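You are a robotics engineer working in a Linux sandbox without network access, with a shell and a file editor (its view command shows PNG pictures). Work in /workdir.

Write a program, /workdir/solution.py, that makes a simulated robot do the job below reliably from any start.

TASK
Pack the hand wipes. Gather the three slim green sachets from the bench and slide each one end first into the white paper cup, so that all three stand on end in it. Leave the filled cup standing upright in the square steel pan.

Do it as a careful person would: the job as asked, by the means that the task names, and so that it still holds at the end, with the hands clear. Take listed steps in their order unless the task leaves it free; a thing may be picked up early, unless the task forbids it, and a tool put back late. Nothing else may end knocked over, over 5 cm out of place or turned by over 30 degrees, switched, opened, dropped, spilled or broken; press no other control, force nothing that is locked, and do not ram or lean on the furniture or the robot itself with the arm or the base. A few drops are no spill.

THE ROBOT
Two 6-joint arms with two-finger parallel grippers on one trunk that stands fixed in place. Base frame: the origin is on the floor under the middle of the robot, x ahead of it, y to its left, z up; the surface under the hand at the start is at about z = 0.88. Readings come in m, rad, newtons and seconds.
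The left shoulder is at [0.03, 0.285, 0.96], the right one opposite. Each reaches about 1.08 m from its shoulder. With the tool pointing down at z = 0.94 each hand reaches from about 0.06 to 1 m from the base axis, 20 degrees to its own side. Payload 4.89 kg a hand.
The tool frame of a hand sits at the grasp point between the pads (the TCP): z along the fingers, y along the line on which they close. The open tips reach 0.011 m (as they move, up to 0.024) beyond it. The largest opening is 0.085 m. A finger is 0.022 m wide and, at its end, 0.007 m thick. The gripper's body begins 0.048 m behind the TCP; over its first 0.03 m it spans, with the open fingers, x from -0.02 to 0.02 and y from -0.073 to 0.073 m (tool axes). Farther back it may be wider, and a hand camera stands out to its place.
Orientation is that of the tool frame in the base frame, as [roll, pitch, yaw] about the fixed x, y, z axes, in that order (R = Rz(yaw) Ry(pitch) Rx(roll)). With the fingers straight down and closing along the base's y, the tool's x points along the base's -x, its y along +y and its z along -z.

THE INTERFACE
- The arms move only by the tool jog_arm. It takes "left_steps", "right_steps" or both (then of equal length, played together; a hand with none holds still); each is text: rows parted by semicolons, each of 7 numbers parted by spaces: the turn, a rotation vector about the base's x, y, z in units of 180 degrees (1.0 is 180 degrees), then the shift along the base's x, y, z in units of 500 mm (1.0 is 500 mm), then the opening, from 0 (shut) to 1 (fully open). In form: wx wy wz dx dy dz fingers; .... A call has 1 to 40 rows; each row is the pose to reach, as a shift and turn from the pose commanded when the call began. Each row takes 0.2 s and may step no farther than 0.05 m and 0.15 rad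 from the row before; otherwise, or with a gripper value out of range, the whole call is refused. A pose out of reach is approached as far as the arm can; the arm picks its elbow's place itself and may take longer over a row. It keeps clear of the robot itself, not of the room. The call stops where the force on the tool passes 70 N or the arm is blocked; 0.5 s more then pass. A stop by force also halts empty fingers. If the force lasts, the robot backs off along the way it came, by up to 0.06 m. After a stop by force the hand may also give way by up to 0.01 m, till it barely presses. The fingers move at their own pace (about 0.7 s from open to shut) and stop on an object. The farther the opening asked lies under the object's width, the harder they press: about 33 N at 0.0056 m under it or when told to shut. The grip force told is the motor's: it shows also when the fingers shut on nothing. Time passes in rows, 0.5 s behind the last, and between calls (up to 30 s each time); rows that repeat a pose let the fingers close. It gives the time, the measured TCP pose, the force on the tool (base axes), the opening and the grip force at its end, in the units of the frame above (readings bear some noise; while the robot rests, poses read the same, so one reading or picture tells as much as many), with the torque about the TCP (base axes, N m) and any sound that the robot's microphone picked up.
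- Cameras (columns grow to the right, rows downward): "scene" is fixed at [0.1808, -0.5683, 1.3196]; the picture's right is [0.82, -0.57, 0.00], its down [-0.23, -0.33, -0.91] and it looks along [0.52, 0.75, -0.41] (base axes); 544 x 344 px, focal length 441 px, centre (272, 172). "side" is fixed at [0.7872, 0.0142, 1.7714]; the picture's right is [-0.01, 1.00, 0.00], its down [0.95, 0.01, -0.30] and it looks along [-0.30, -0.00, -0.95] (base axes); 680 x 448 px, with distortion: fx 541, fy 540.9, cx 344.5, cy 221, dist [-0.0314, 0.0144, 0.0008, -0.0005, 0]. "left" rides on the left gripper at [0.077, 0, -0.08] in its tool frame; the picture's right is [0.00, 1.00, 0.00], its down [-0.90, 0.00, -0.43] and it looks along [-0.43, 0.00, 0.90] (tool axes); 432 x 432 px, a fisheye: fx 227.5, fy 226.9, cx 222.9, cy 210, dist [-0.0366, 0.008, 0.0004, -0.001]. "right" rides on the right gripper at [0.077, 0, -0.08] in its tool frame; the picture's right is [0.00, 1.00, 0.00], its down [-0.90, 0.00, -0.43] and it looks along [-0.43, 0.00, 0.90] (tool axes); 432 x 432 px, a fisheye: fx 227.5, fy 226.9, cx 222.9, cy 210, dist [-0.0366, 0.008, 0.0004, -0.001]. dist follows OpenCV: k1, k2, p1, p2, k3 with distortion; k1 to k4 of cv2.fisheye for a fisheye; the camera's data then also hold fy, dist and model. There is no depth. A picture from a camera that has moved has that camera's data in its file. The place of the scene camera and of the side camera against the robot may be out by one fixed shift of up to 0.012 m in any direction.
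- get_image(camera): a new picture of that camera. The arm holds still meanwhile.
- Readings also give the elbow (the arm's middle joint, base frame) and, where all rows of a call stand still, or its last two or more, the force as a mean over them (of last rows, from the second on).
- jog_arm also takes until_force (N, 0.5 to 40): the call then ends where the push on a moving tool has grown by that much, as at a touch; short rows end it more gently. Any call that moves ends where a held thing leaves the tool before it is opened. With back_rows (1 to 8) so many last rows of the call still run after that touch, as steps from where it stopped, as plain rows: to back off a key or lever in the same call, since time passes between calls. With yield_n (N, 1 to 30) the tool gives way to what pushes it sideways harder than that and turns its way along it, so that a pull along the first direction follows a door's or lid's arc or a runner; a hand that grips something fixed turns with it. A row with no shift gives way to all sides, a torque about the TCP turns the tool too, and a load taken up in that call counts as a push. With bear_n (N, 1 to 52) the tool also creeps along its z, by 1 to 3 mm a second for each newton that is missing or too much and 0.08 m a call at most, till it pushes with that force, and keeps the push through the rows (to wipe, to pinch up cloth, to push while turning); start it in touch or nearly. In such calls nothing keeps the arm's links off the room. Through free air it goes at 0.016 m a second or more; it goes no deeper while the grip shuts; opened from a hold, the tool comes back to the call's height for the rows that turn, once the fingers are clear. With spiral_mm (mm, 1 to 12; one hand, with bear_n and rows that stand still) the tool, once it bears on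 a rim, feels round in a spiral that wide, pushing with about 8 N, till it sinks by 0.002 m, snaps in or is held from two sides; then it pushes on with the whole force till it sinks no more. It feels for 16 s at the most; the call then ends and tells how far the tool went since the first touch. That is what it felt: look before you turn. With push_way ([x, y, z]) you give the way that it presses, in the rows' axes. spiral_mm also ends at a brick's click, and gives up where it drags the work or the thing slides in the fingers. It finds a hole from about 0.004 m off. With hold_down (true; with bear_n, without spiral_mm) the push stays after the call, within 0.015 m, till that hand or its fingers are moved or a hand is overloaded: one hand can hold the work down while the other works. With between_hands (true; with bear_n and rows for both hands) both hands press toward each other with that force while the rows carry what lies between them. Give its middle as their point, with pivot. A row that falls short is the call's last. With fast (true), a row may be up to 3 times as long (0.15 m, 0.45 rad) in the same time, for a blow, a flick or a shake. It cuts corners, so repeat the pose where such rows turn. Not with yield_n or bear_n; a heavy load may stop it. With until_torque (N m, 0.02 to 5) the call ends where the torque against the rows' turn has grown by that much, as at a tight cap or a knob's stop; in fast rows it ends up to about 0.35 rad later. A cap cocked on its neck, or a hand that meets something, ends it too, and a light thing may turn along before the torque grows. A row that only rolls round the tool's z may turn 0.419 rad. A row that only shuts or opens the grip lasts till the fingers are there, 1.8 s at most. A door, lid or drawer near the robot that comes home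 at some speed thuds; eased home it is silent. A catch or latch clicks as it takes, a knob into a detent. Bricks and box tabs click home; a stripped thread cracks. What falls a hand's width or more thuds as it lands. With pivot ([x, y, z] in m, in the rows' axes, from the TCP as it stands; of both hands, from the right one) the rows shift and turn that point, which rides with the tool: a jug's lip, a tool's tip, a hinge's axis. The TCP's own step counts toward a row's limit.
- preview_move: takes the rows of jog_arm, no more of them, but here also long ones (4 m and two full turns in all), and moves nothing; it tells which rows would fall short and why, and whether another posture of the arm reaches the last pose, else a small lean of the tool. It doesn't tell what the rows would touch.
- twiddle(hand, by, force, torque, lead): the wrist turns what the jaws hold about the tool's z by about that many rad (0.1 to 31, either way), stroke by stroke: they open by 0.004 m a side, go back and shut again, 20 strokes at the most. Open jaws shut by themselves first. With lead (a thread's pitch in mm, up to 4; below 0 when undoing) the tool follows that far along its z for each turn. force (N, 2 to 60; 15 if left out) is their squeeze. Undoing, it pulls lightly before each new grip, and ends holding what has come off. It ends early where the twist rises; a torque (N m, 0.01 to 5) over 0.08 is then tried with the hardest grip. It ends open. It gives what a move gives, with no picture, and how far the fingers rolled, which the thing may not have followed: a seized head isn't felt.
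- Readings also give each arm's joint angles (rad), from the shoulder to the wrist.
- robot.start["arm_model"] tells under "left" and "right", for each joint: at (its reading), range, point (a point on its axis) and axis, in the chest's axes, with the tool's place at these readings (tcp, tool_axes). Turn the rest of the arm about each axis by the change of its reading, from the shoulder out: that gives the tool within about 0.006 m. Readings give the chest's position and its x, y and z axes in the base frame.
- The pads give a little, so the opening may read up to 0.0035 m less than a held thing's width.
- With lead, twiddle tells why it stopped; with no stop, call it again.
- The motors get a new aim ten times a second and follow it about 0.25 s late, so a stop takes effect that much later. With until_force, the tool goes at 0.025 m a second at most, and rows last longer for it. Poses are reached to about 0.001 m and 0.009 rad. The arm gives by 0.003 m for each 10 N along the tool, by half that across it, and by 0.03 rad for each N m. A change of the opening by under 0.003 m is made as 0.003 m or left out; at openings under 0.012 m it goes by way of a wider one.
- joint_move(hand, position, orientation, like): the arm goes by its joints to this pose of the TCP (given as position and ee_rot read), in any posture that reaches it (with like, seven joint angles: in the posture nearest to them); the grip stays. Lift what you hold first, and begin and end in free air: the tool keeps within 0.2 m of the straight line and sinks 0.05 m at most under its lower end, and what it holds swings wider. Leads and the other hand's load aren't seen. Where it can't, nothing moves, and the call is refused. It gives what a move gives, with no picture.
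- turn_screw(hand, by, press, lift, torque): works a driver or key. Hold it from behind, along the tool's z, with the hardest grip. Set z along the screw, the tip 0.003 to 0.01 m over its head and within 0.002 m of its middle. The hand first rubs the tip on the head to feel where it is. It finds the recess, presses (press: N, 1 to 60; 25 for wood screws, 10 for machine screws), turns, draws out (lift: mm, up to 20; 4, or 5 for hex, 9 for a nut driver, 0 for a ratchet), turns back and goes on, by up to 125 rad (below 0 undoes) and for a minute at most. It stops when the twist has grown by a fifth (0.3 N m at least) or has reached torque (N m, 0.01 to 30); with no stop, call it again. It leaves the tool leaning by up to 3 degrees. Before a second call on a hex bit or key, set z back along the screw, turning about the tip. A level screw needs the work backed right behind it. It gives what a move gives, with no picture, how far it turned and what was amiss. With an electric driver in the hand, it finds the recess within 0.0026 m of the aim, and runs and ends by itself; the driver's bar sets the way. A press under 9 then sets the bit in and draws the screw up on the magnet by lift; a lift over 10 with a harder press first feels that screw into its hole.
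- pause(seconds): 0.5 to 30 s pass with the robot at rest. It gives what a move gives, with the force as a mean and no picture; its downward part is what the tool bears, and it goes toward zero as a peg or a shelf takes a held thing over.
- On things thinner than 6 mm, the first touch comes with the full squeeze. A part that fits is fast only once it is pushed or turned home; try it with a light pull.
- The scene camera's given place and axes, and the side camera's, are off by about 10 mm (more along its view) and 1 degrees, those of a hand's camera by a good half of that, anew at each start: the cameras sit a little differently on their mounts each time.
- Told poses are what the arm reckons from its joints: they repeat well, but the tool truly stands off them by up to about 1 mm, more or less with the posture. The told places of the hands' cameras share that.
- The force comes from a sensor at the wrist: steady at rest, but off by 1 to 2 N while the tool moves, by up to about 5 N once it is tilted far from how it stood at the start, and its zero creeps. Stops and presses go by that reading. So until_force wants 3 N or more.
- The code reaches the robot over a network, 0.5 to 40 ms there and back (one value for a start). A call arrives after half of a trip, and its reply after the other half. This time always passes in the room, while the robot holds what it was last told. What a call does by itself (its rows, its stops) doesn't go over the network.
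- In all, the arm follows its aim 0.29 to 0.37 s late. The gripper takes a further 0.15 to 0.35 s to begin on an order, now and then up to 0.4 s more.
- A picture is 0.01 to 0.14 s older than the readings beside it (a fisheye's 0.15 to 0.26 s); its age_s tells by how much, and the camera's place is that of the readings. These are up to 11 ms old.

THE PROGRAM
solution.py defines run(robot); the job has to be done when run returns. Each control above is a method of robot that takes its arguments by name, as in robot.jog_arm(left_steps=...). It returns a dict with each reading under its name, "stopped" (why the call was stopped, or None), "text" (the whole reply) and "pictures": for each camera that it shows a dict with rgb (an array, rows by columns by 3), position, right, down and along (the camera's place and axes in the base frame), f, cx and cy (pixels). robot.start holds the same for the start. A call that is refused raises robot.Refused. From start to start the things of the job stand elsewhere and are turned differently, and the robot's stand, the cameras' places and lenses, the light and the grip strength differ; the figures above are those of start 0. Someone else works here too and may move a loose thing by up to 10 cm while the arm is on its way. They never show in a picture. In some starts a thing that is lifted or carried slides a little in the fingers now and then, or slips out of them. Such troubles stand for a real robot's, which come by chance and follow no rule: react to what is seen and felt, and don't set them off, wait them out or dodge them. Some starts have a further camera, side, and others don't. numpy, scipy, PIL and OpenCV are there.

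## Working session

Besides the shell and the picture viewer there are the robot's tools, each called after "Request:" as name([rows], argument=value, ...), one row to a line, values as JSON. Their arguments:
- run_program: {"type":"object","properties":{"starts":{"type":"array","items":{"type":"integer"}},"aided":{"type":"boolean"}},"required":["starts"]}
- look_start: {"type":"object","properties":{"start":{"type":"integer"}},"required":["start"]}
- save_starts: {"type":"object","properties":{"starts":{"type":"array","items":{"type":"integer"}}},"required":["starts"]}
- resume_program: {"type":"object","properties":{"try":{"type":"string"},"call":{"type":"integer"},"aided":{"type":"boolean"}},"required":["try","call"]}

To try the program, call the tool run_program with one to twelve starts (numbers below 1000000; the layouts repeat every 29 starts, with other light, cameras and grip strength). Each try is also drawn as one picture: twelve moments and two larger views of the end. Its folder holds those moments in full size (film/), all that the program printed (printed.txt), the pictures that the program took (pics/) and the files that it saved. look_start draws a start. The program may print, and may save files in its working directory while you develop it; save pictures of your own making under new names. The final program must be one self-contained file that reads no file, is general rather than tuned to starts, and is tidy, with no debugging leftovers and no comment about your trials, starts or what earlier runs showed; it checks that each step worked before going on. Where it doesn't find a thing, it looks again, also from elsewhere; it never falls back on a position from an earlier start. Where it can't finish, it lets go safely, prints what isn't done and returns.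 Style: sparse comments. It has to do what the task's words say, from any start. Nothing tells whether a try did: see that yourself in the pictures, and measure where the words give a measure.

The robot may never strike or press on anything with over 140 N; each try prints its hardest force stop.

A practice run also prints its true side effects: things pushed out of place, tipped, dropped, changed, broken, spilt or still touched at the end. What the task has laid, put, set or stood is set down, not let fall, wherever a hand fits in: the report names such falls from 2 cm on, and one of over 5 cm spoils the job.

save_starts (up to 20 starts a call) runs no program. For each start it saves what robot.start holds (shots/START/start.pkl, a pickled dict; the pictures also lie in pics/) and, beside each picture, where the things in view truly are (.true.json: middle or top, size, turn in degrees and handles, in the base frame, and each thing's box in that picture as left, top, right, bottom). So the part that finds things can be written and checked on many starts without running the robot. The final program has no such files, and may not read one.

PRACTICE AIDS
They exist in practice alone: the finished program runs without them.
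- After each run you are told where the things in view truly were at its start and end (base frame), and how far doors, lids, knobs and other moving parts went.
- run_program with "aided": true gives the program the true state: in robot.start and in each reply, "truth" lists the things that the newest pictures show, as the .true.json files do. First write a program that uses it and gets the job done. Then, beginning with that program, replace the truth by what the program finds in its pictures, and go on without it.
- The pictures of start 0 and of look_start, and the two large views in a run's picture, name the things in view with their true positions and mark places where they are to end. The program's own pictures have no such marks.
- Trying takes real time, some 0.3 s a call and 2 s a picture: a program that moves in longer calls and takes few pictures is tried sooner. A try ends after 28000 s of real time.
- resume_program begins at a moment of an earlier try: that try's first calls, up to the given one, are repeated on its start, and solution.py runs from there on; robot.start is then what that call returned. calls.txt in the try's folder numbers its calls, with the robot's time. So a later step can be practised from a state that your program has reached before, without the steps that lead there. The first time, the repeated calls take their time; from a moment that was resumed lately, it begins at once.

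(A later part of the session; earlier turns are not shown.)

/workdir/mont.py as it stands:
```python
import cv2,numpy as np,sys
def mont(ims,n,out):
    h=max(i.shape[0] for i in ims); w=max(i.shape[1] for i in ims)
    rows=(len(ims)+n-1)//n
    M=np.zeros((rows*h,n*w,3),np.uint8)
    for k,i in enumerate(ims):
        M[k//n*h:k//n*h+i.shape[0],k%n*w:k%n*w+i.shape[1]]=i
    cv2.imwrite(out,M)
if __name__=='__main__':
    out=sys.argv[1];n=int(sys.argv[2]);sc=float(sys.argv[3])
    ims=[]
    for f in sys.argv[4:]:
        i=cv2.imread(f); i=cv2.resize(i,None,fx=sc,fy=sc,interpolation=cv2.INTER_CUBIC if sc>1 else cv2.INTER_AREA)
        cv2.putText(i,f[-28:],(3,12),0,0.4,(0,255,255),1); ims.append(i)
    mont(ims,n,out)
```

```bash
cd /workdir && cat p_plan.py p_see.py
```

```text
# ---------------------------------------------------------------- shapes and plans

def ring(centre, radius, z, count):
    a = np.arange(count) * 2 * np.pi / count
    return np.column_stack([centre[0] + radius * np.cos(a), centre[1] + radius * np.sin(a), np.full(count, z)])


def pan_outline(pan, inset, z, spacing=0.006):
    """Points round the pan (x, y, yaw), so far inside its outer edge."""
    corner = max(PAN_CORNER - inset, 0.008)
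    half = PAN_HALF - inset - corner
    points = []
    for k, (sx, sy) in enumerate([(1, 1), (-1, 1), (-1, -1), (1, -1)]):
        a = k * np.pi / 2 + np.linspace(0, np.pi / 2, 7)
        points += list(half * (sx, sy) + corner * np.column_stack([np.cos(a), np.sin(a)]))
    points = np.array(points + points[:1])
    run = np.r_[0, np.cumsum(np.linalg.norm(np.diff(points, axis=0), axis=1))]
    s = np.linspace(0, run[-1], int(0.6 / spacing), endpoint=False)
    flat = np.column_stack([np.interp(s, run, points[:, 0]), np.interp(s, run, points[:, 1]), np.full(len(s), z)])
    return flat @ turn(UP * pan[2]).T + at_height(pan, 0)


def cup_hull(cup, foot_z):
    return np.vstack([ring(cup, CUP_FOOT_R + (CUP_R - CUP_FOOT_R) * f, foot_z + CUP_H * f, 28)
                      for f in np.linspace(0, 1, 10)])


def pan_hull(pan):
    walls = [pan_outline(pan, 0.025 - 0.014 * f, BENCH_Z + PAN_H * f, 0.01) for f in np.linspace(0, 1, 9)]
    return np.vstack(walls + [pan_outline(pan, 0, BENCH_Z + PAN_H)])


def finger_edges(opening):
    """Points on the outer edges of both fingers, in the tool frame."""
    back = np.linspace(0, 0.04, 21)
    out = opening / 2 + np.interp(back, [0, 0.016, 0.04], [0.007, 0.008, 0.014])
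    return np.vstack([np.column_stack([np.full(len(back), x), s * out, tip_reach(opening) - back])
                      for x in (-PAD_HALF, 0, PAD_HALF) for s in (1, -1)])


def hold_frame(hold):
    """Origin and axes, in the tool frame, of a sachet held as (pitch, overhang, sink).

    The origin is the middle of the held end's under edge; the axes run along, across and out of its face.
    """
    pitch, overhang, sink = hold[:3]
    along = np.array([-np.cos(pitch), 0.0, np.sin(pitch)])
    face = np.array([-np.sin(pitch), 0.0, -np.cos(pitch)])
    corner = np.array([PAD_HALF, 0.0, tip_reach(SACHET_W)])
    return corner - along * overhang - face * sink, np.column_stack([along, np.cross(face, along), face])


def pick_pose(sachet, azimuth, tilt):
    """Tool pose that has the fingertips' low corners on the bench beside one end of a lying sachet."""
    R = aim(azimuth, tilt, False)
    corner = at_height(sachet, BENCH_Z) - heading(azimuth) * (SACHET_L / 2 - OVERHANG)
    return corner - R @ np.array([PAD_HALF, 0.0, tip_reach(SACHET_W)]), R


def insert_pose(cup, foot_z, azimuth, hold, packed):
    """Tool pose with the held sachet as deep in the cup as the fingers fit, and the gap left under it.

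    Each sachet leans away from the hand, onto the earlier ones, so the near side stays free for the next.
    """
    far, lean = heading(azimuth), rad(4.5 + 2.25 * packed)
    along, face = -far * np.sin(lean) - UP * np.cos(lean), -far * np.cos(lean) + UP * np.sin(lean)
    origin, axes = hold_frame(hold)
    R = np.column_stack([along, np.cross(face, along), face]) @ axes.T
    foot = at_height(cup, foot_z + CUP_FLOOR) + far * (0.007 - 0.0045 * packed)
    p = foot - along * SACHET_L - R @ origin
    fingers = finger_edges(SACHET_W) @ R.T + p
    wide = np.linalg.norm(fingers[:, :2] - cup[:2], axis=1) > CUP_BORE - 0.002
    gap = max(0.004, foot_z + CUP_H + 0.001 - fingers[wide, 2].min())
    return p + UP * gap, R, gap


def cup_pose(cup, foot_z, azimuth, tilt):
    """Tool pose with the cup's rim high on the pads."""
    R = aim(azimuth, tilt, True)
    return at_height(cup, foot_z + CUP_H) - R @ np.array([0.004, 0.0, -0.008]), R


class Room:
    """Clearances of an arm from the bench and from a cloud of obstacle points."""

    def __init__(self, *clouds):
        self.tree = cKDTree(np.vstack(clouds))

    def margins(self, arm, poses, opening):
        spare, gap = np.inf, np.inf
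        for p, R in poses:
            reach, balls = arm.balls(p, R, opening)
            if reach < 0:
                return reach, 0.0
            near = self.tree.query(balls[:, :3], distance_upper_bound=0.1)[0] - balls[:, 3]
            bench = balls[6:, 2] - balls[6:, 3] - BENCH_Z
            spare, gap = min(spare, reach), min(gap, near.min(), 3 * bench.min())
        return spare, gap

    def cost(self, arm, poses, opening):
        spare, gap = self.margins(arm, poses, opening)
        if spare < 0:
            return np.inf
        return max(0.0, 0.025 - gap) * 100 + max(0.0, 0.006 - gap) * 1000 + max(0.0, 0.025 - spare) * 60


def line(p, R, way, count=6):
    return [(p + way * f, R) for f in np.linspace(0, 1, count)]

# ---------------------------------------------------------------- pictures

class Shot:
    """A hand camera's picture. `mount` holds the camera's shift and turn from its told place."""

    def __init__(self, picture, mount, p, R, opening):
        self.picture, self.mount, self.p, self.R = picture, mount, p, R
        self.axes = np.column_stack([picture[k] for k in ("right", "down", "along")])
        rgb = picture["rgb"].astype(np.float32)
        plain = rgb[(rgb.min(2) > 50) & (rgb.max(2) < 240)]
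        if len(plain) > 100:
            grey = np.median(plain / plain.mean(1, keepdims=True), axis=0)
            unclipped = np.clip((255 - rgb.max(2, keepdims=True)) / 25, 0, 1)
            rgb = rgb / (1 + (grey - 1) * unclipped).astype(np.float32)
        red, green, blue = cv2.split(cv2.GaussianBlur(rgb, (0, 0), 0.6))
        self.light = np.log((red + green + blue) / 3 + 20)
        self.tint = (green - red) / (green + 25)
        self.mint = np.minimum(self.tint, 3 * np.minimum(blue - red - 0.1 * (green - red), green - blue + 8) / (green + 25))
        self.face = 3 * green - 2 * red
        self.slope = [np.dstack([cv2.Sobel(c, cv2.CV_32F, 1, 0), cv2.Sobel(c, cv2.CV_32F, 0, 1)]) / 8
                      for c in (self.light, cv2.GaussianBlur(self.tint, (0, 0), 0.7))]
        self.lens = self.lens_mask()
        self.free = self.lens.copy()
        for corners in hand_boxes(opening):
            self.hide(corners)

    def lens_mask(self):
        rows, cols = self.light.shape
        y, x = np.mgrid[:rows, :cols]
        inside = np.hypot(x - self.picture["cx"], y - self.picture["cy"]) < 0.97 * self.picture["f"]
        return (inside & (x > 2) & (y > 2) & (x < cols - 3) & (y < rows - 3)).astype(np.float32)

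    def hide(self, corners):
        """Mask the convex body with these corners in the tool frame."""
        f = np.linspace(0, 1, 5)[:, None, None, None]
        points = (corners[:, None] * f + corners[None] * (1 - f)).reshape(-1, 3)
        hull = cv2.convexHull(np.round(self.project(points @ self.R.T + self.p)).astype(np.int32))
        cv2.fillConvexPoly(self.free, hull, 0)
        cv2.polylines(self.free, [hull], True, 0, 5)

    def place(self, mount=None):
        mount = self.mount if mount is None else mount
        return self.picture["position"] + self.axes @ mount[:3], self.axes @ turn(mount[3:])

    def project(self, points, mount=None):
        origin, axes = self.place(mount)
        q = (points - origin) @ axes
        off = np.hypot(q[..., 0], q[..., 1]) + 1e-9
        angle = np.minimum(np.arctan2(off, q[..., 2]), 1.5)
        k1, k2, k3, k4 = self.picture["dist"]
        a2 = angle ** 2
        scale = angle * (1 + a2 * (k1 + a2 * (k2 + a2 * (k3 + a2 * k4)))) / off
        return np.stack([self.picture["f"] * scale * q[..., 0] + self.picture["cx"],
                         self.picture["fy"] * scale * q[..., 1] + self.picture["cy"]], axis=-1)

    def normals(self, points, outward):
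        """Pixels of points on an edge, and the picture's directions across that edge."""
        pixels = self.project(points)
        along = unit(self.project(points + 1e-4 * outward[..., 1, :]) - pixels + 1e-12)
        across = np.stack([along[..., 1], -along[..., 0]], axis=-1)
        side = np.sum(across * (self.project(points + 1e-4 * outward[..., 0, :]) - pixels), axis=-1)
        return pixels, across * np.where(side < 0, -1, 1)[..., None]


def hand_boxes(opening):
    half, tip = opening / 2, tip_reach(opening)
    spans = [(0.011, half, half + 0.008, tip - 0.038, tip), (0.014, half + 0.004, half + 0.03, tip - 0.068, tip - 0.04),
             (0.009, half + 0.004, half + 0.016, tip - 0.05, tip - 0.016), (0.02, half - 0.004, half + 0.016, -0.06, tip - 0.056),
             (0.02, half / 2 - 0.002, 0.075, -0.12, -0.055), (0.036, 0.0, 0.04, -0.13, -0.072),
             (0.02, 0.0, 0.04, -0.13, -0.062)]
    return [np.array([(a * x, s * y, z) for a in (1, -1) for y in (y0, y1) for z in (z0, z1)])
            for x, y0, y1, z0, z1 in spans for s in (1, -1)]


def sample(image, pixels):
    flat = np.ascontiguousarray(pixels, np.float32).reshape(-1, 2)
    sheet = np.pad(flat, ((0, -len(flat) % 512), (0, 0))).reshape(-1, 512, 2)
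    values = cv2.remap(image, sheet, None, cv2.INTER_LINEAR, borderMode=cv2.BORDER_CONSTANT)
    return values.reshape(-1, *image.shape[2:])[:len(flat)].reshape(pixels.shape[:-1] + image.shape[2:])


def plane_grid(box, step, z):
    x, y = np.meshgrid(np.arange(box[0], box[1], step), np.arange(box[2], box[3], step), indexing="ij")
    return np.dstack([x, y, np.full_like(x, z)])


def box_round(centre, reach):
    return centre[0] - reach, centre[0] + reach, centre[1] - reach, centre[1] + reach


def correlate(image, kernel):
    return cv2.filter2D(image.astype(np.float32), -1, kernel.astype(np.float32), borderType=cv2.BORDER_CONSTANT)


def sachet_axes(azimuth):
    return np.column_stack([heading(azimuth), heading(azimuth + np.pi / 2), UP])


def face_outline():
    """Points round a sachet's upper face about its middle, each with its outward and lengthwise direction."""
    points, ways = [], []
    for s in (1, -1):
        for u in np.linspace(-0.038, 0.038, 12):
            points.append((u, s * SACHET_W / 2, SACHET_T))
            ways.append([(0, s, 0), (1, 0, 0)])
        for v in np.linspace(-0.016, 0.016, 8):
            points.append((s * SACHET_L / 2, v, SACHET_T))
            ways.append([(s, 0, 0), (0, 1, 0)])
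    return np.array(points), np.array(ways, float)


def find_sachets(shots, box):
    """Rough places (x, y, azimuth) of sachets lying flat in a box of the bench, the clearest first."""
    step = 0.003
    grid = plane_grid(box, step, BENCH_Z + SACHET_T)
    total, seen = 0.0, 0.0
    for shot in shots:
        pixels = shot.project(grid)
        free = sample(shot.free, pixels) > 0.99
        total, seen = total + free * np.clip((sample(shot.mint, pixels) - 0.03) / 0.06, 0, 1), seen + free
    green = total / np.maximum(seen, 1)
    cells = plane_grid(box_round((0, 0), 0.0601) + np.array([0.0001, 0, 0.0001, 0]), step, 0)
    azimuths, scores = rad(np.arange(-90, 90, 7.5)), []
    for azimuth in azimuths:
        u, v = np.abs(np.moveaxis((cells @ sachet_axes(azimuth))[..., :2], -1, 0))
        inside = (u < SACHET_L / 2 - 0.006) & (v < SACHET_W / 2)
        around = (u < SACHET_L / 2 + 0.006) & (v < SACHET_W / 2 + 0.009) & ~inside
        scores.append(correlate(green, inside / inside.sum() - 0.7 * around / around.sum()))
    scores, found = np.array(scores), []
    while scores.max() > 0.3 and len(found) < 6:
        k, i, j = np.unravel_index(scores.argmax(), scores.shape)
        found.append(np.array([*grid[i, j, :2], azimuths[k]]))
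        u, v = np.abs(np.moveaxis(((grid - grid[i, j]) @ sachet_axes(azimuths[k]))[..., :2], -1, 0))
        scores[:, (u < 0.07) & (v < 0.034)] = 0
    return found


def fit_sachets(shots, sachets, calibrate=False):
    """Fit lying sachets to their edges, and with `calibrate` the camera's mount too.

    Gives the places and, for each, the share of its outline that was found there.
    """
    points, ways = face_outline()
    count, mount = len(sachets), shots[0].mount

    def outlines(x):
        return np.vstack([points @ sachet_axes(s[2]).T + at_height(s, BENCH_Z) for s in x[:3 * count].reshape(-1, 3)])

    def misses(x):
        world, trial = outlines(x), x[3 * count:] if calibrate else mount
        return np.array([np.sum((shot.project(world, trial) - at) * across, axis=1) * good
                         for shot, (at, across, good, _) in zip(shots, edges)])

    def residuals(x):
        return np.r_[misses(x).ravel(), (x - start) / leeway]

    x = np.r_[np.ravel(sachets), mount if calibrate else []]
    start = np.r_[x[:3 * count], np.zeros(6 * calibrate)]
    leeway = np.r_[[0.02, 0.02, 0.5] * count, [0.004] * 3 * calibrate, [0.007] * 3 * calibrate]
    for reach in (10, 7, 4, 2.5):
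        offsets, edges = np.arange(-reach - 0.5, reach + 0.6, 0.25), []
        turned = np.vstack([ways @ sachet_axes(s[2]).T for s in x[:3 * count].reshape(-1, 3)])
        for shot in shots:
            pixels, across = shot.normals(outlines(x), turned)
            track = pixels[:, None] + across[:, None] * offsets[:, None]
            fall = -ndimage.gaussian_filter1d(sample(shot.face, track), 2.5, axis=1, order=1, mode="nearest") * 4
            best = fall[:, 2:-2].argmax(1) + 2
            visible = sample(shot.free, track).min(1) > 0.99
            good = visible & (fall[np.arange(len(best)), best] > 8)
            edges.append((pixels + across * offsets[best, None], across, good, visible))
        x = least_squares(residuals, x, loss="cauchy", f_scale=reach / 5, x_scale=leeway, max_nfev=25).x
        if calibrate:
            mount[:] = x[3 * count:]
    hits = (np.abs(misses(x)) < 1.2) & np.array([e[2] for e in edges])
    shown = np.array([e[3] for e in edges]).reshape(len(shots), count, -1).sum((0, 2))
    share = hits.reshape(len(shots), count, -1).sum((0, 2)) / np.maximum(shown, 0.75 * len(points))
    return list(x[:3 * count].reshape(-1, 3)), share


def outline_ways(points):
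    """Outward and lengthwise directions of a level outline that runs anticlockwise."""
    along = unit(np.roll(points, -1, 0) - np.roll(points, 1, 0))
    return np.stack([np.cross(along, UP), along], axis=1)


def cup_rim(z):
    return [ring((0, 0), r, z, 72) for r in (CUP_R - CUP_LIP, CUP_R)]


def pan_rim(z=BENCH_Z + PAN_H):
    return [pan_outline((0, 0, 0), inset, z) for inset in (PAN_LIP, 0)]


def find_rims(shots, box, rim, yaws, step, count):
    """Rough places (x, y, yaw) in a box where edges follow the outlines of a level rim."""
    half = int(np.ceil(np.linalg.norm(rim[1][:, :2], axis=1).max() / step)) + 1
    grid = plane_grid(np.array(box) + np.array([-1, 1, -1, 1]) * half * step, step, rim[0][0, 2])
    field = np.zeros((3, *grid.shape[:2]))
    for shot in shots:
        pixels = shot.project(grid)
        free = sample(shot.free, pixels) > 0.99
        gx, gy = np.gradient(sample(shot.light, pixels))
        size = gx ** 2 + gy ** 2 + (10 * step) ** 2
        field += free * np.array([(gx ** 2 - gy ** 2) / size, 2 * gx * gy / size, np.ones_like(size)])
    scores = []
    for yaw in yaws:
        kernel = np.zeros((3, 2 * half + 1, 2 * half + 1))
        for outline in rim:
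            points = outline @ turn(UP * yaw).T
            nx, ny = outline_ways(points)[:, 0, :2].T
            i, j = np.round(points[:, :2] / step).astype(int).T + half
            for layer, values in zip(kernel, (nx ** 2 - ny ** 2, 2 * nx * ny, 1.0)):
                np.add.at(layer, (i, j), values / (2 * len(points)))
        a, b, seen = (correlate(f, cv2.GaussianBlur(k, (0, 0), 0.6)) for f, k in zip(field, kernel))
        scores.append(((a + b) / (seen + 0.5))[half:-half, half:-half])
    scores, grid, found = np.array(scores), grid[half:-half, half:-half], []
    for _ in range(count):
        k, i, j = np.unravel_index(scores.argmax(), scores.shape)
        found.append(np.array([*grid[i, j, :2], yaws[k]]))
        scores[:, np.linalg.norm(grid - grid[i, j], axis=2) < 0.025] = -1
    return found


def rim_scores(shots, rim, place, shifts):
    """How well a rim, brighter than the inside that it bounds, fits at each shift from a place."""
    inner, outer = (outline @ turn(UP * place[2]).T + at_height(place, 0) for outline in rim)
    points, ways = np.vstack([inner, outer]), np.vstack([outline_ways(inner), outline_ways(outer)])
    total, seen = 0.0, 0.0
    for shot in shots:
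        pixels, across = shot.normals(points, ways)
        free = ndimage.minimum_filter1d(sample(shot.free, pixels), 3, mode="wrap") > 0.99
        slope = sample(shot.slope[0], shot.project(points + shifts[:, None]))
        rise, size = np.sum(slope * across, axis=-1), np.linalg.norm(slope, axis=-1)
        rise[:, len(inner):] = np.abs(rise[:, len(inner):])
        aligned = (2 * np.maximum(rise, 0) ** 2 - size ** 2) / (size + 1e-6)
        total = total + (np.maximum(aligned, -0.3 * size) / (size + 0.03) * free).mean(1)
        seen += free.mean()
    return total / max(seen, 0.4)


def fit_rim(shots, rim, place, reach=0.006, turning=False):
    """The best place for a rim near a rough one, and its score."""
    place = np.array(place, float)
    for span in (reach, reach / 5):
        shifts = plane_grid(box_round((0, 0), span) + np.array([0, 1e-6, 0, 1e-6]), span / 6, 0).reshape(-1, 3)
        yaws = place[2] + (np.linspace(-1, 1, 7) * span * 15 if turning else np.zeros(1))
        scores = np.array([rim_scores(shots, rim, (*place[:2], yaw), shifts) for yaw in yaws])
        k, i = np.unravel_index(scores.argmax(), scores.shape)
        place = np.array([*(place[:2] + shifts[i, :2]), yaws[k]])
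    return place, scores.max()
```

```bash
cd /workdir && cat x_aided.py data.py showrec.py; ls runs
```

```text
import pickle
REC=[]
LOG=open('log.txt','w')
np.set_printoptions(precision=4,suppress=True,linewidth=200)
def print(*a): LOG.write(' '.join(map(str,a))+'\n');LOG.flush()
class Job:
    def __init__(s,robot):
        s.link=Link(robot); s.arms={n:Arm(s.link,n) for n in('left','right')}
        s.cup=s.pan=None; s.sach=[]; s.foot=BENCH_Z
        s.take(robot.start,'start',None)
    def take(s,r,tag,arm):
        T=r['truth']; S=[]
        for t in T:
            if t['name']=='paper cup':
                c=np.array(t['centre'][:2])
                if s.cup is not None and np.linalg.norm(c-s.cup)>0.002: print('   CUP MOVED',tag,s.cup,c,t)
                s.cup=c
            if t['name']=='steel food pan':
                c=np.array([*t['centre'][:2],rad(t['yaw'])])
                if s.pan is not None and np.linalg.norm(c-s.pan)>0.002: print('   PAN MOVED',tag,s.pan,c)
                s.pan=c
            if t['name']=='wipe sachet': S.append(t)
        s.S=S
        REC.append(dict(tag=tag,arm=arm,pictures=r['pictures'],truth=T,r={k:v for k,v in s.link.now.items() if k not in('pictures','truth')}))
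        pickle.dump(REC,open('rec.pkl','wb'))
        print(tag,s.link.now['t'],[(t['centre'],t['yaw'],t['tilt']) for t in S])
    def look(s,a,tag):
        s.take(s.link.call('get_image',camera=a.name),tag,a.name)
    def lying(s):
        return [np.array([*t['centre'][:2],rad(t['yaw']+90)]) for t in s.S if t['centre'][2]<0.886 and t['centre'][2]>0.87]
    def mv(s,a,*args,**kw):
        ok=a.move(*args,**kw)
        if not ok and 'until_force' not in kw: print('   MOVE STOP',s.link.now['t'],s.link.now['stopped'],a.p,a.width)
        return ok
    def view(s,a,cam,az,tilt,up,tag):
        R=aim(az,tilt,up);p=np.array(cam)-R@[0.077,0,-0.08]
        if a.posture(p,R)[0]<0: print('view unreachable',tag,a.posture(p,R)[:2]);return
        s.mv(a,p,R,rest=2);s.look(a,tag)
    def park(s,a):
        s.mv(a,at_height(a.goal_p,max(1.16,a.goal_p[2])))
        s.mv(a,[0.40,0.52*a.side,1.2],aim(0,0,False))
    def use(s,a):
        for b in s.arms.values():
            if b is not a and b.goal_p[1]*b.side<0.5: s.park(b)
    def survey(s):
        c=np.mean(s.lying(),0)
        a=s.arms['left'];s.use(a)
        s.mv(a,at_height(a.goal_p,1.18))
        s.view(a,[c[0]-0.02,c[1]+0.40,1.27],0,rad(10),False,'v1')
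        s.view(a,[c[0]-0.10,c[1]+0.12,1.22],0,rad(20),False,'v2')
        s.view(a,[c[0]-0.04,c[1]-0.03,1.16],rad(-30),rad(15),False,'v3')
        s.view(a,[c[0]+0.03,c[1]-0.02,1.22],rad(-50),rad(15),True,'v4')
        s.view(a,[c[0]+0.15,c[1]+0.12,1.30],rad(-40),rad(30),True,'v5')
        s.view(a,[c[0]+0.15,c[1]+0.32,1.28],rad(-20),rad(25),True,'v6')
    def plan_insert(s,a,hold,k,az0):
        room=Room(pan_hull(s.pan));best=(np.inf,None)
        for az in (rad(np.arange(-90,91,10)) if az0 is None else az0+rad(np.array([0,-8,8]))):
            p,R,gap=insert_pose(s.cup,s.foot,az,hold,k)
            c=room.cost(a,line(p,R,UP*0.11,4),SACHET_W)+0.3*abs(az)+0.5*max(0,abs(a.posture(p,R)[1])-2.75)+(0 if az0 is None else abs(az-az0))
            if c<best[0]: best=(c,az)
        return best
    def plan_pick(s,sa,k,az0):
        room=Room(pan_hull(s.pan),cup_hull(s.cup,s.foot));best=(np.inf,)
        for a in s.arms.values():
            for tilt in rad(np.array([40,32,24])):
                ci,az_i=s.plan_insert(a,(tilt,OVERHANG,0),k,az0)
                for az in (sa[2],sa[2]+np.pi):
                    p,R=pick_pose(sa,az,tilt)
                    for back in (0,0.05):
                        way=UP*0.11-heading(az)*back
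                        c=ci+room.cost(a,line(p,R,way),PICK_OPENING)+(rad(40)-tilt)*3+back*4+(0.6 if a.side<0 else 0)
                        if c<best[0]: best=(c,a,az,tilt,way,az_i)
        return best
    def one(s,sa,k,az0):
        c,a,az,tilt,way,az_i=s.plan_pick(sa,k,az0)
        print('pick',k,sa,'cost %.2f'%c,a.name,np.degrees([az,tilt,az_i]),way)
        s.use(a)
        p,R=pick_pose(sa,az,tilt)
        s.mv(a,at_height(p+way,1.10),R,PICK_OPENING)
        s.mv(a,p+way,rest=2);s.look(a,'hover')
        def moved():
            L=s.lying()
            return not L or min(np.linalg.norm(l[:2]-sa[:2]) for l in L)>0.002
        if moved(): print('   SACHET MOVED');return None
        s.mv(a,p+way*0.25,rest=2);s.look(a,'low')
        if moved(): print('   SACHET MOVED');s.mv(a,p+way);return None
        s.mv(a,p+UP*0.005)
        s.mv(a,p-UP*0.008,stride=0.002,until_force=3);print('touch dz',a.p-p,a.reading('ft_force'))
        a.grip(PINCH_OPENING);print('grip',a.width,a.reading('finger_force'),a.reading('ft_force'),a.p-p)
        s.mv(a,p+way*0.25,stride=0.015,rest=1);s.look(a,'lifted')
        if a.width<0.038: s.mv(a,p+way);return None
        s.mv(a,p+way)
        hold=(tilt,OVERHANG,0)
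        pi,Ri,gap=insert_pose(s.cup,s.foot,az_i,hold,k)
        lift=s.foot+CUP_H+0.018-(s.foot+CUP_FLOOR+gap)
        s.mv(a,at_height(p+way,1.06))
        s.mv(a,pi+UP*lift-heading(az_i)*0.08,Ri,rest=2);s.look(a,'before')
        if a.width<0.038: return None
        _,az_i=s.plan_insert(a,hold,k,az0)
        pi,Ri,gap=insert_pose(s.cup,s.foot,az_i,hold,k)
        s.mv(a,pi+UP*lift,Ri,rest=2);s.look(a,'over')
        if a.width<0.038: return None
        pi,Ri,gap=insert_pose(s.cup,s.foot,az_i,hold,k)
        s.mv(a,pi+UP*lift,Ri)
        s.mv(a,pi+UP*0.03,Ri,stride=0.02)
        ok=s.mv(a,pi,Ri,stride=0.005,until_force=4);print('insert',ok,gap,a.p-pi,a.reading('ft_force'))
        s.look(a,'in')
        a.grip(RELEASE_OPENING);print('released',s.link.now['text'].split('\n')[-2:],a.reading('ft_force'))
        s.mv(a,pi+UP*0.05,stride=0.02)
        s.mv(a,pi+UP*0.06-heading(az_i)*0.02,opening=MAX_OPENING,rest=4);s.look(a,'after')
        return az_i
    def stow(s):
        best=(np.inf,)
        r1=Room(pan_hull(s.pan))
        for a in s.arms.values():
          for tilt in rad(np.array([20,30,40,50])):
            for az in rad(np.arange(-80,81,10)):
                p,R=cup_pose(s.cup,s.foot,az,tilt)
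                c1=r1.cost(a,line(p,R,UP*0.125,4),MAX_OPENING)+abs(tilt-rad(30))+(0.6 if a.side<0 else 0)+0.3*abs(az)
                if c1>best[0]: continue
                for d in rad(np.arange(-60,61,15)):
                    p2,R2=cup_pose(s.pan,BENCH_Z+PAN_FLOOR,az+d,tilt)
                    if abs(a.posture(p,R)[1]-a.posture(p2,R2)[1])>1.5: continue
                    c=c1+r1.cost(a,line(p2,R2,UP*0.12,2),MAX_OPENING)*0.3+0.3*abs(d)
                    if c<best[0]: best=(c,a,az,tilt,d)
        c,a,az,tilt,d=best;print('stow',c,a.name,np.degrees([az,tilt,d]))
        s.use(a)
        p,R=cup_pose(s.cup,s.foot,az,tilt)
        s.mv(a,p+UP*0.1,R,MAX_OPENING,rest=2);s.look(a,'cuphover')
        p,R=cup_pose(s.cup,s.foot,az,tilt)
        s.mv(a,p+UP*0.045,R,rest=2);s.look(a,'cuplow')
        p,R=cup_pose(s.cup,s.foot,az,tilt)
        s.mv(a,p+UP*0.045,R)
        print('down',s.mv(a,p,R,stride=0.005,until_force=4))
        a.grip(CUP_OPENING);print('cupgrip',a.width,a.reading('finger_force'),a.reading('ft_force'))
        s.look(a,'cupgrip')
        s.mv(a,p+UP*0.12,stride=0.02,rest=2);s.look(a,'cupup');print(a.width,a.reading('finger_force'),a.reading('ft_force'))
        p2,R2=cup_pose(s.pan,BENCH_Z+PAN_FLOOR,az+d,tilt)
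        s.mv(a,p2+UP*0.116,R2,stride=0.025,rest=2);s.look(a,'panover')
        p2,R2=cup_pose(s.pan,BENCH_Z+PAN_FLOOR,az+d,tilt)
        s.mv(a,p2+UP*0.116,R2,stride=0.025)
        s.mv(a,p2+UP*0.025,stride=0.02)
        print('set',s.mv(a,p2-UP*0.01,stride=0.003,until_force=3),a.p-p2,a.reading('ft_force'))
        s.look(a,'cupset')
        a.grip(MAX_OPENING)
        s.mv(a,p2+UP*0.1,stride=0.02,rest=2);s.look(a,'final')
        s.mv(a,p2+UP*0.16-heading(az+d)*0.08)
def run(robot):
    j=Job(robot);j.survey()
    k=0;az0=None
    for attempt in range(7):
        if k==3: break
        if attempt==0 : pass
        L=j.todo if attempt else None
        if not L:
            a=j.arms['left'];j.use(a);j.mv(a,at_height(a.goal_p,1.12))
            j.view(a,[0.56,-0.02,1.22],0,rad(10),False,'again');L=sorted(j.lying(),key=lambda l:l[1])
            if not L: break
        j.todo=L[1:]
        r=j.one(L[0],k,az0)
        if r is None: j.todo=None
        else: k+=1;az0=r
    j.stow()
import pickle,glob,sys,time
exec(open('p_head.py').read()+open('p_arm.py').read()+open('p_plan.py').read()+open('p_see.py').read())
np.set_printoptions(precision=1,suppress=True,linewidth=200)
from mont import mont
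DIRS=sorted(glob.glob('runs/00[56]_*'))
def load(d): return pickle.load(open(d+'/rec.pkl','rb'))
def mk(r,mount,arm=None):
    n=arm or r['arm'];q=r['r']
    return Shot(r['pictures'][n],mount,np.array(q[n+'_position']),Rotation.from_euler('xyz',q[n+'_ee_rot']).as_matrix(),q[n+'_gripper_width'])
def tr(r,name): return [t for t in r['truth'] if t['name']==name]
def lying(r): return [np.array([*t['centre'][:2],rad(t['yaw']+90)]) for t in tr(r,'wipe sachet') if t['centre'][2]<0.886]
def err(s,r):
    L=lying(r);l=min(L,key=lambda l:np.linalg.norm(l[:2]-s[:2]));return np.r_[(s[:2]-l[:2])*1000,np.degrees(wrap(s[2]-l[2],np.pi))]
AREA=(0.40,1.15,-0.50,0.65)
import pickle,sys,cv2
from mont import mont
R=pickle.load(open(sys.argv[1]+'/rec.pkl','rb'))
tags=sys.argv[3].split(',');sc=float(sys.argv[4]) if len(sys.argv)>4 else 1
ims=[]
for i,r in enumerate(R):
    if r['arm'] and (r['tag'] in tags or str(i) in tags):
        im=r['pictures'][r['arm']]['rgb'][...,::-1].copy();im=cv2.resize(im,None,fx=sc,fy=sc,interpolation=cv2.INTER_CUBIC if sc>1 else cv2.INTER_AREA);cv2.putText(im,f"{i} {r['tag']}",(3,12),0,0.45,(0,255,255),1);ims.append(im)
mont(ims,int(sys.argv[2]),'v/a.png')
003_start0
004_start0
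004_start2
005_start0
005_start2
006_start1
006_start10
006_start12
006_start15
006_start17
006_start19
006_start21
006_start25
006_start3
006_start4
006_start5
006_start7
```

```bash
cd /workdir && cat t1.py t4.py; ls runs/006_start4 runs/006_start4/pics | head -60; cat runs/006_start4/log.txt
```

```text
exec(open('data.py').read())
M={}
for d in DIRS:
    R=load(d);mount=np.zeros(6);t0=time.time()
    V=[mk(r,mount) for r in R[1:7]]
    S=find_sachets(V,AREA);t1=time.time()
    S,sh=fit_sachets(V,S,True);M[d]=mount
    print(d[5:],len(S),sh,'mount',mount[:3]*1000,np.degrees(mount[3:]),'err',np.mean([err(s,R[0]) for s in S],0),'%.1f %.1f'%(t1-t0,time.time()-t1),end=' ')
    for tag in('hover','low'):
        E=[]
        for r in R:
            if r['tag']==tag and r['arm']=='left':
                v=mk(r,mount);c=v.p+[0.04,0,0]
                s=find_sachets([v],box_round(c,0.1))
                if not s: E.append([99,99,99,0]);continue
                s,q=fit_sachets([v],[min(s,key=lambda s:np.linalg.norm(s[:2]-c[:2]))]);E.append([*err(s[0],r),q[0]])
        print(tag,np.mean(E,0),end='')
    print()
pickle.dump(M,open('mounts.pkl','wb'))
ims=[]
for r in [R[2],R[5]]+[r for r in R if r['tag'] in('before','over','cuplow','low')][-4:]:
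    v=mk(r,mount);im=r['pictures'][r['arm']]['rgb'][...,::-1].copy();im[v.free<0.5,2]+=60;im[v.mint>0.06]=(0,255,0);ims.append(im)
mont(ims,3,'v/a.png')
exec(open('data.py').read())
M=pickle.load(open('mounts.pkl','rb'))
for d in DIRS:
    R=load(d);mount=M[d].copy()
    V=[mk(r,mount) for r in R[1:7]]
    S,_=fit_sachets(V,find_sachets(V,AREA));off=np.mean([err(s,R[0]) for s in S],0)[:2]/1000
    cup=np.array(tr(R[0],'paper cup')[0]['centre'][:2])+off
    t=tr(R[0],'steel food pan')[0];pan=np.array([*(t['centre'][:2]+off),rad(t['yaw'])])
    t0=time.time();rim=cup_rim(0.988)
    C=[fit_rim(V,rim,c) for c in find_rims(V,(0.45,1.2,-0.7,0.7),rim,[0],0.002,4)];t1=time.time()
    P=[fit_rim(V,pan_rim(),c,turning=True) for c in find_rims(V,AREA,pan_rim(),rad(np.arange(0,180,6)),0.003,2)]
    print(d[9:],'cup',*['%s %.2f'%((c[:2]-cup)*1000,s) for c,s in C[:3]],'pan',*['%s %.2f'%(np.r_[(c[:2]-pan[:2])*1000,np.degrees(wrap(c[2]-pan[2],np.pi))],s) for c,s in P],'%.1f %.1f'%(t1-t0,time.time()-t1))
    out=[]
    for tag in('before','over','after','cuphover','cuplow'):
        r=[r for r in R if r['tag']==tag][-1]
        if r['arm']!='left' or not tr(r,'paper cup'): continue
        v=mk(r,mount)
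        c=find_rims([v],box_round(cup,0.12),rim,[0],0.002,1)[0]
        c,s=fit_rim([v],rim,c);out.append('%s %s %.2f'%(tag,(c[:2]-off-tr(r,'paper cup')[0]['centre'][:2])*1000,s))
    print('        ',*out)
runs/006_start4:
calls.txt
film
film.png
log.txt
pics
printed.txt
rec.pkl
solution.py

runs/006_start4/pics:
000_left.json
000_left.png
000_right.json
000_right.png
000_scene.json
000_scene.png
000_side.json
000_side.png
006_left.json
006_left.png
009_left.json
009_left.png
011_left.json
011_left.png
014_left.json
014_left.png
016_left.json
016_left.png
019_left.json
019_left.png
023_left.json
023_left.png
026_left.json
026_left.png
029_left.json
029_left.png
035_left.json
035_left.png
040_left.json
040_left.png
042_left.json
042_left.png
047_left.json
047_left.png
052_left.json
052_left.png
056_left.json
056_left.png
058_left.json
058_left.png
065_left.json
065_left.png
070_left.json
070_left.png
072_left.json
072_left.png
077_left.json
077_left.png
081_left.json
start 0.0 [([0.631, -0.12, 0.882], -90.0, 90), ([0.631, 0.06, 0.882], -90.0, 90), ([0.631, -0.03, 0.882], -90.0, 90)]
v1 8.5 [([0.631, -0.12, 0.882], -90.0, 90), ([0.631, 0.06, 0.882], -90.0, 90), ([0.631, -0.03, 0.882], -90.0, 90)]
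v2 11.6 [([0.631, -0.12, 0.882], -90.0, 90), ([0.631, 0.06, 0.882], -90.0, 90), ([0.631, -0.03, 0.882], -90.0, 90)]
v3 14.3 [([0.631, -0.12, 0.882], -90.0, 90), ([0.631, 0.06, 0.882], -90.0, 90), ([0.631, -0.03, 0.882], -90.0, 90)]
v4 20.4 [([0.631, -0.12, 0.882], -90.0, 90), ([0.631, 0.06, 0.882], -90.0, 90), ([0.631, -0.03, 0.882], -90.0, 90)]
v5 22.9 [([0.631, -0.12, 0.882], -90.0, 90), ([0.631, 0.06, 0.882], -90.0, 90), ([0.631, -0.03, 0.882], -90.0, 90)]
v6 25.4 [([0.631, -0.12, 0.882], -90.0, 90), ([0.631, 0.06, 0.882], -90.0, 90), ([0.631, -0.03, 0.882], -90.0, 90)]
again 33.0 [([0.631, -0.12, 0.882], -90.0, 90), ([0.631, 0.06, 0.882], -90.0, 90), ([0.631, -0.03, 0.882], -90.0, 90)]
pick 0 [ 0.631 -0.12   0.   ] cost 0.05 left [ 0. 40. 10.] [0.   0.   0.11]
hover 37.3 [([0.631, -0.12, 0.882], -90.0, 90), ([0.631, 0.06, 0.882], -90.0, 90), ([0.631, -0.03, 0.882], -90.0, 90)]
low 39.4 [([0.631, -0.12, 0.882], -90.0, 90), ([0.631, 0.06, 0.882], -90.0, 90), ([0.631, -0.03, 0.882], -90.0, 90)]
touch dz [ 0.0001 -0.0001 -0.0009] [-0.8, 1.1, 0.9]
grip 0.0408 21.1 [-2.3, -1.5, 4.4] [-0.0004  0.0001  0.0003]
lifted 45.9 [([0.631, -0.12, 0.909], -90.0, 90), ([0.631, 0.06, 0.882], -90.0, 90), ([0.631, -0.03, 0.882], -90.0, 90)]
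before 55.6 [([0.742, 0.026, 1.053], 100.0, 4), ([0.631, 0.06, 0.882], -90.0, 90), ([0.631, -0.03, 0.882], -90.0, 90)]
over 57.7 [([0.82, 0.04, 1.053], 100.0, 4), ([0.631, 0.06, 0.882], -90.0, 90), ([0.631, -0.03, 0.882], -90.0, 90)]
insert True 0.01675748428287971 [-0.0002 -0.      0.0008] [-0.5, 0.7, 4.1]
in 62.6 [([0.82, 0.04, 0.951], 100.0, 4), ([0.631, 0.06, 0.882], -90.0, 90), ([0.631, -0.03, 0.882], -90.0, 90)]
released ['chest position: [-0.0002, -0.0001, 0.96]', 'chest axes: [[1.0, 0.0, 0.0001], [0.0, 1.0, 0.0], [-0.0001, 0.0, 1.0]]'] [-0.4, 0.6, 4.2]
after 67.8 [([0.826, 0.041, 0.934], 100.0, 11), ([0.631, 0.06, 0.882], -90.0, 90), ([0.631, -0.03, 0.882], -90.0, 90)]
pick 1 [ 0.631 -0.03   0.   ] cost 0.05 left [ 0. 40. 10.] [0.   0.   0.11]
hover 76.1 [([0.826, 0.041, 0.934], 100.0, 11), ([0.631, 0.06, 0.882], -90.0, 90), ([0.631, -0.03, 0.882], -90.0, 90)]
low 78.2 [([0.826, 0.041, 0.934], 100.0, 11), ([0.631, 0.06, 0.882], -90.0, 90), ([0.631, -0.03, 0.882], -90.0, 90)]
touch dz [-0.0001  0.0003 -0.0011] [-0.8, 0.1, 1.5]
grip 0.0408 21.2 [-0.9, 1.1, 3.1] [-0.0003  0.0001  0.0004]
lifted 84.5 [([0.826, 0.041, 0.934], 100.0, 11), ([0.631, 0.06, 0.882], -90.0, 90), ([0.631, -0.03, 0.909], -90.0, 90)]
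before 94.2 [([0.826, 0.041, 0.934], 100.0, 11), ([0.631, 0.06, 0.882], -90.0, 90), ([0.742, 0.026, 1.053], 100.0, 2)]
over 96.3 [([0.826, 0.041, 0.934], 100.0, 11), ([0.631, 0.06, 0.882], -90.0, 90), ([0.821, 0.04, 1.053], 100.0, 2)]
insert True 0.016050860686163237 [-0.0002 -0.0001  0.0013] [-1.0, 1.0, 2.8]
in 101.2 [([0.828, 0.041, 0.935], 100.0, 8), ([0.631, 0.06, 0.882], -90.0, 90), ([0.821, 0.04, 0.95], 100.0, 2)]
released ['chest position: [-0.0002, -0.0001, 0.96]', 'chest axes: [[1.0, 0.0, 0.0001], [0.0, 1.0, 0.0], [-0.0001, 0.0, 1.0]]'] [-0.7, 0.9, 3.3]
after 106.5 [([0.828, 0.041, 0.935], 100.0, 8), ([0.631, 0.06, 0.882], -90.0, 90), ([0.823, 0.041, 0.935], 101.0, 9)]
pick 2 [0.631 0.06  0.   ] cost 0.05 left [ 0. 40. 10.] [0.   0.   0.11]
hover 114.7 [([0.828, 0.041, 0.935], 100.0, 8), ([0.631, 0.06, 0.882], -90.0, 90), ([0.823, 0.041, 0.935], 101.0, 9)]
low 116.8 [([0.828, 0.041, 0.935], 100.0, 8), ([0.631, 0.06, 0.882], -90.0, 90), ([0.823, 0.041, 0.935], 101.0, 9)]
touch dz [ 0.0001 -0.0002 -0.001 ] [-0.9, 0.0, 1.6]
grip 0.0408 21.4 [-0.8, -0.2, 3.5] [ 0.0001 -0.0001  0.0004]
lifted 123.0 [([0.828, 0.041, 0.935], 100.0, 8), ([0.631, 0.061, 0.909], -90.0, 90), ([0.823, 0.041, 0.935], 101.0, 9)]
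before 132.7 [([0.828, 0.041, 0.935], 100.0, 8), ([0.74, 0.026, 1.053], 100.0, 3), ([0.823, 0.041, 0.935], 101.0, 9)]
over 134.9 [([0.828, 0.041, 0.935], 100.0, 8), ([0.819, 0.04, 1.049], 100.0, 3), ([0.823, 0.041, 0.935], 101.0, 9)]
insert True 0.016987725520514863 [-0.     -0.0002  0.0004] [-1.2, 0.5, 1.5]
in 139.8 [([0.829, 0.042, 0.935], 100.0, 7), ([0.819, 0.04, 0.947], 100.0, 3), ([0.825, 0.041, 0.935], 100.0, 7)]
released ['chest position: [-0.0002, -0.0001, 0.96]', 'chest axes: [[1.0, 0.0, 0.0001], [0.0, 1.0, 0.0], [-0.0001, 0.0, 1.0]]'] [-0.9, 0.5, 3.3]
after 145.0 [([0.828, 0.042, 0.935], 100.0, 7), ([0.82, 0.041, 0.935], 100.0, 7), ([0.824, 0.041, 0.935], 100.0, 7)]
stow 0.3330067937694861 left [-40.  30.   0.]
cuphover 156.5 [([0.828, 0.042, 0.935], 100.0, 7), ([0.82, 0.041, 0.935], 100.0, 7), ([0.824, 0.041, 0.935], 100.0, 7)]
cuplow 158.4 [([0.828, 0.042, 0.935], 100.0, 7), ([0.82, 0.041, 0.935], 100.0, 7), ([0.824, 0.041, 0.935], 100.0, 7)]
down True
cupgrip 0.0728 17.3 [0.1, 0.6, 0.0]
cupgrip 163.7 [([0.829, 0.042, 0.935], 101.0, 7), ([0.82, 0.041, 0.935], 100.0, 7), ([0.825, 0.041, 0.935], 101.0, 7)]
cupup 166.4 [([0.828, 0.043, 1.055], 106.0, 6), ([0.801, 0.037, 1.053], 107.0, 16), ([0.824, 0.043, 1.055], 106.0, 6)]
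0.0724 16.0 [0.1, 0.0, -0.7]
   CUP MOVED panover [0.811 0.039] [0.722 0.276] {'name': 'paper cup', 'centre': [0.722, 0.276, 1.053], 'size': [0.075, 0.075, 0.108], 'yaw': 90.0, 'tilt': 1, 'foot_top_z': [0.998, 1.109]}
panover 170.1 [([0.739, 0.281, 1.054], 108.0, 6), ([0.713, 0.273, 1.053], 108.0, 17), ([0.717, 0.274, 1.053], 108.0, 17)]
set False [ 0.0001 -0.0003  0.0011] [-0.5, 0.3, 0.9]
cupset 175.7 [([0.74, 0.281, 0.94], 108.0, 6), ([0.713, 0.273, 0.938], 108.0, 17), ([0.717, 0.274, 0.938], 108.0, 17)]
final 180.1 [([0.741, 0.281, 0.939], 110.0, 7), ([0.714, 0.273, 0.938], 109.0, 16), ([0.718, 0.274, 0.938], 109.0, 16)]
```

```bash
cd /workdir && time python3 t1.py
```

```text
005_start0 3 [0.9 0.8 0.7] mount [-0.8 -0.8  0.5] [ 0.  -0.3 -0. ] err [-1.5 -0.1  0.2] 0.4 0.1 hover [-1.7  0.2 -0.2  1. ]low [-1.7  0.2 -0.2  1. ]
005_start2 3 [0.8 0.6 0.8] mount [-1.9 -3.4  2.1] [-0.3 -0.2  0.1] err [ 2.3 -1.4  0. ] 0.4 0.1 hover [ 3.3 -0.9 -0.1  1. ]low [ 4.6 -0.9  0.   1. ]
006_start1 3 [0.8 0.9 0.7] mount [ 3.5  1.6 -0.6] [ 0.  -0.   0.3] err [-2.1 -1.8  0.1] 0.4 0.1 hover [-2.2 -1.  -0.2  1. ]low [-2.4 -0.9 -0.3  1. ]
006_start10 3 [0.8 0.8 0.6] mount [ 5.6  6.3 -1.1] [-0.4  0.   0. ] err [ 2.8 -1.2  0.1] 0.4 0.2 hover [ 2.9 -1.  -0.   1. ]low [ 4.5 -0.6 -0.1  0.9]
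006_start12 3 [0.8 0.6 0.8] mount [-0.9 -1.4  2.3] [-0.3  0.1  0.2] err [-0.7 -0.2  0.2] 0.4 0.2 hover [-0.6  0.  -0.1  1. ]low [ 8.9  0.2 -0.2  0.9]
006_start15 3 [0.8 0.7 0.6] mount [-1.9  0.5  4.6] [ 0.1 -0.5 -0.4] err [0.5 0.9 0.2] 0.4 0.1 hover [-0.3  1.4 -0.1  1. ]low [-0.6  1.3 -0.2  1. ]
006_start17 3 [0.8 0.8 0.8] mount [1.  1.1 1.3] [ 0.5 -0.2 -0.2] err [ 1.3 -2.1  0.2] 0.4 0.1 hover [ 1.8 -1.5 -0.2  1. ]low [ 2.1 -1.3 -0.3  1. ]
006_start19 3 [0.8 1.  0.9] mount [ 3.7 -1.5 10.4] [ 0.1  0.4 -0.4] err [-0.1 -1.9  0.1] 0.4 0.2 hover [-0.4 -1.3 -0.1  1. ]low [-0.6 -1.  -0.2  1. ]
006_start21 3 [0.9 0.6 0.6] mount [ 2.1 -0.2  0.5] [-0.2  0.2  0.2] err [1.7 1.1 0. ] 0.4 0.1 hover [ 2.7  1.  -0.2  1. ]low [ 3.6  1.  -0.1  1. ]
006_start25 3 [0.8 0.5 0.6] mount [-1.3  4.3 -3.3] [0.6 0.2 0.9] err [ 2.4 -0.2  0.2] 0.4 0.1 hover [ 1.4  0.7 -0.1  1. ]low [ 0.8  1.1 -0.1  1. ]
006_start3 3 [0.9 0.7 0.8] mount [2.  1.3 8.5] [0.1 0.7 0.4] err [ 1.1 -0.2  0. ] 0.4 0.2 hover [ 1.6  0.2 -0.3  1. ]low [ 2.4  0.4 -0.3  1. ]
006_start4 3 [0.9 0.8 0.6] mount [ 2.9  0.6 -9.9] [-0.1  0.3 -0.1] err [ 0.1 -0.4  0.2] 0.4 0.1 hover [ 0.9  0.4 -0.2  1. ]low [ 1.6  0.5 -0.2  1. ]
006_start5 3 [0.8 0.9 0.9] mount [-2.2 -3.9  3.4] [-0.5  0.4  0.4] err [-1.1 -1.2  0.1] 0.4 0.1 hover [-1.3 -0.4 -0.1  1. ]low [17.1 -0.2 -0.1  0.7]
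006_start7 3 [0.8 0.8 0.7] mount [-5.1 -1.3  1.6] [ 0.  -0.1  0. ] err [-0.5  1.2  0.1] 0.4 0.2 hover [-0.5  1.1 -0.1  1. ]low [-0.2  1.1 -0.3  1. ]
real	0m14.042s
user	0m16.994s
sys	0m0.205s
```

```bash
cd /workdir && python3 showrec.py runs/006_start4 4 lifted,before,over,in,after 0.9
```

```text
(no output)
```

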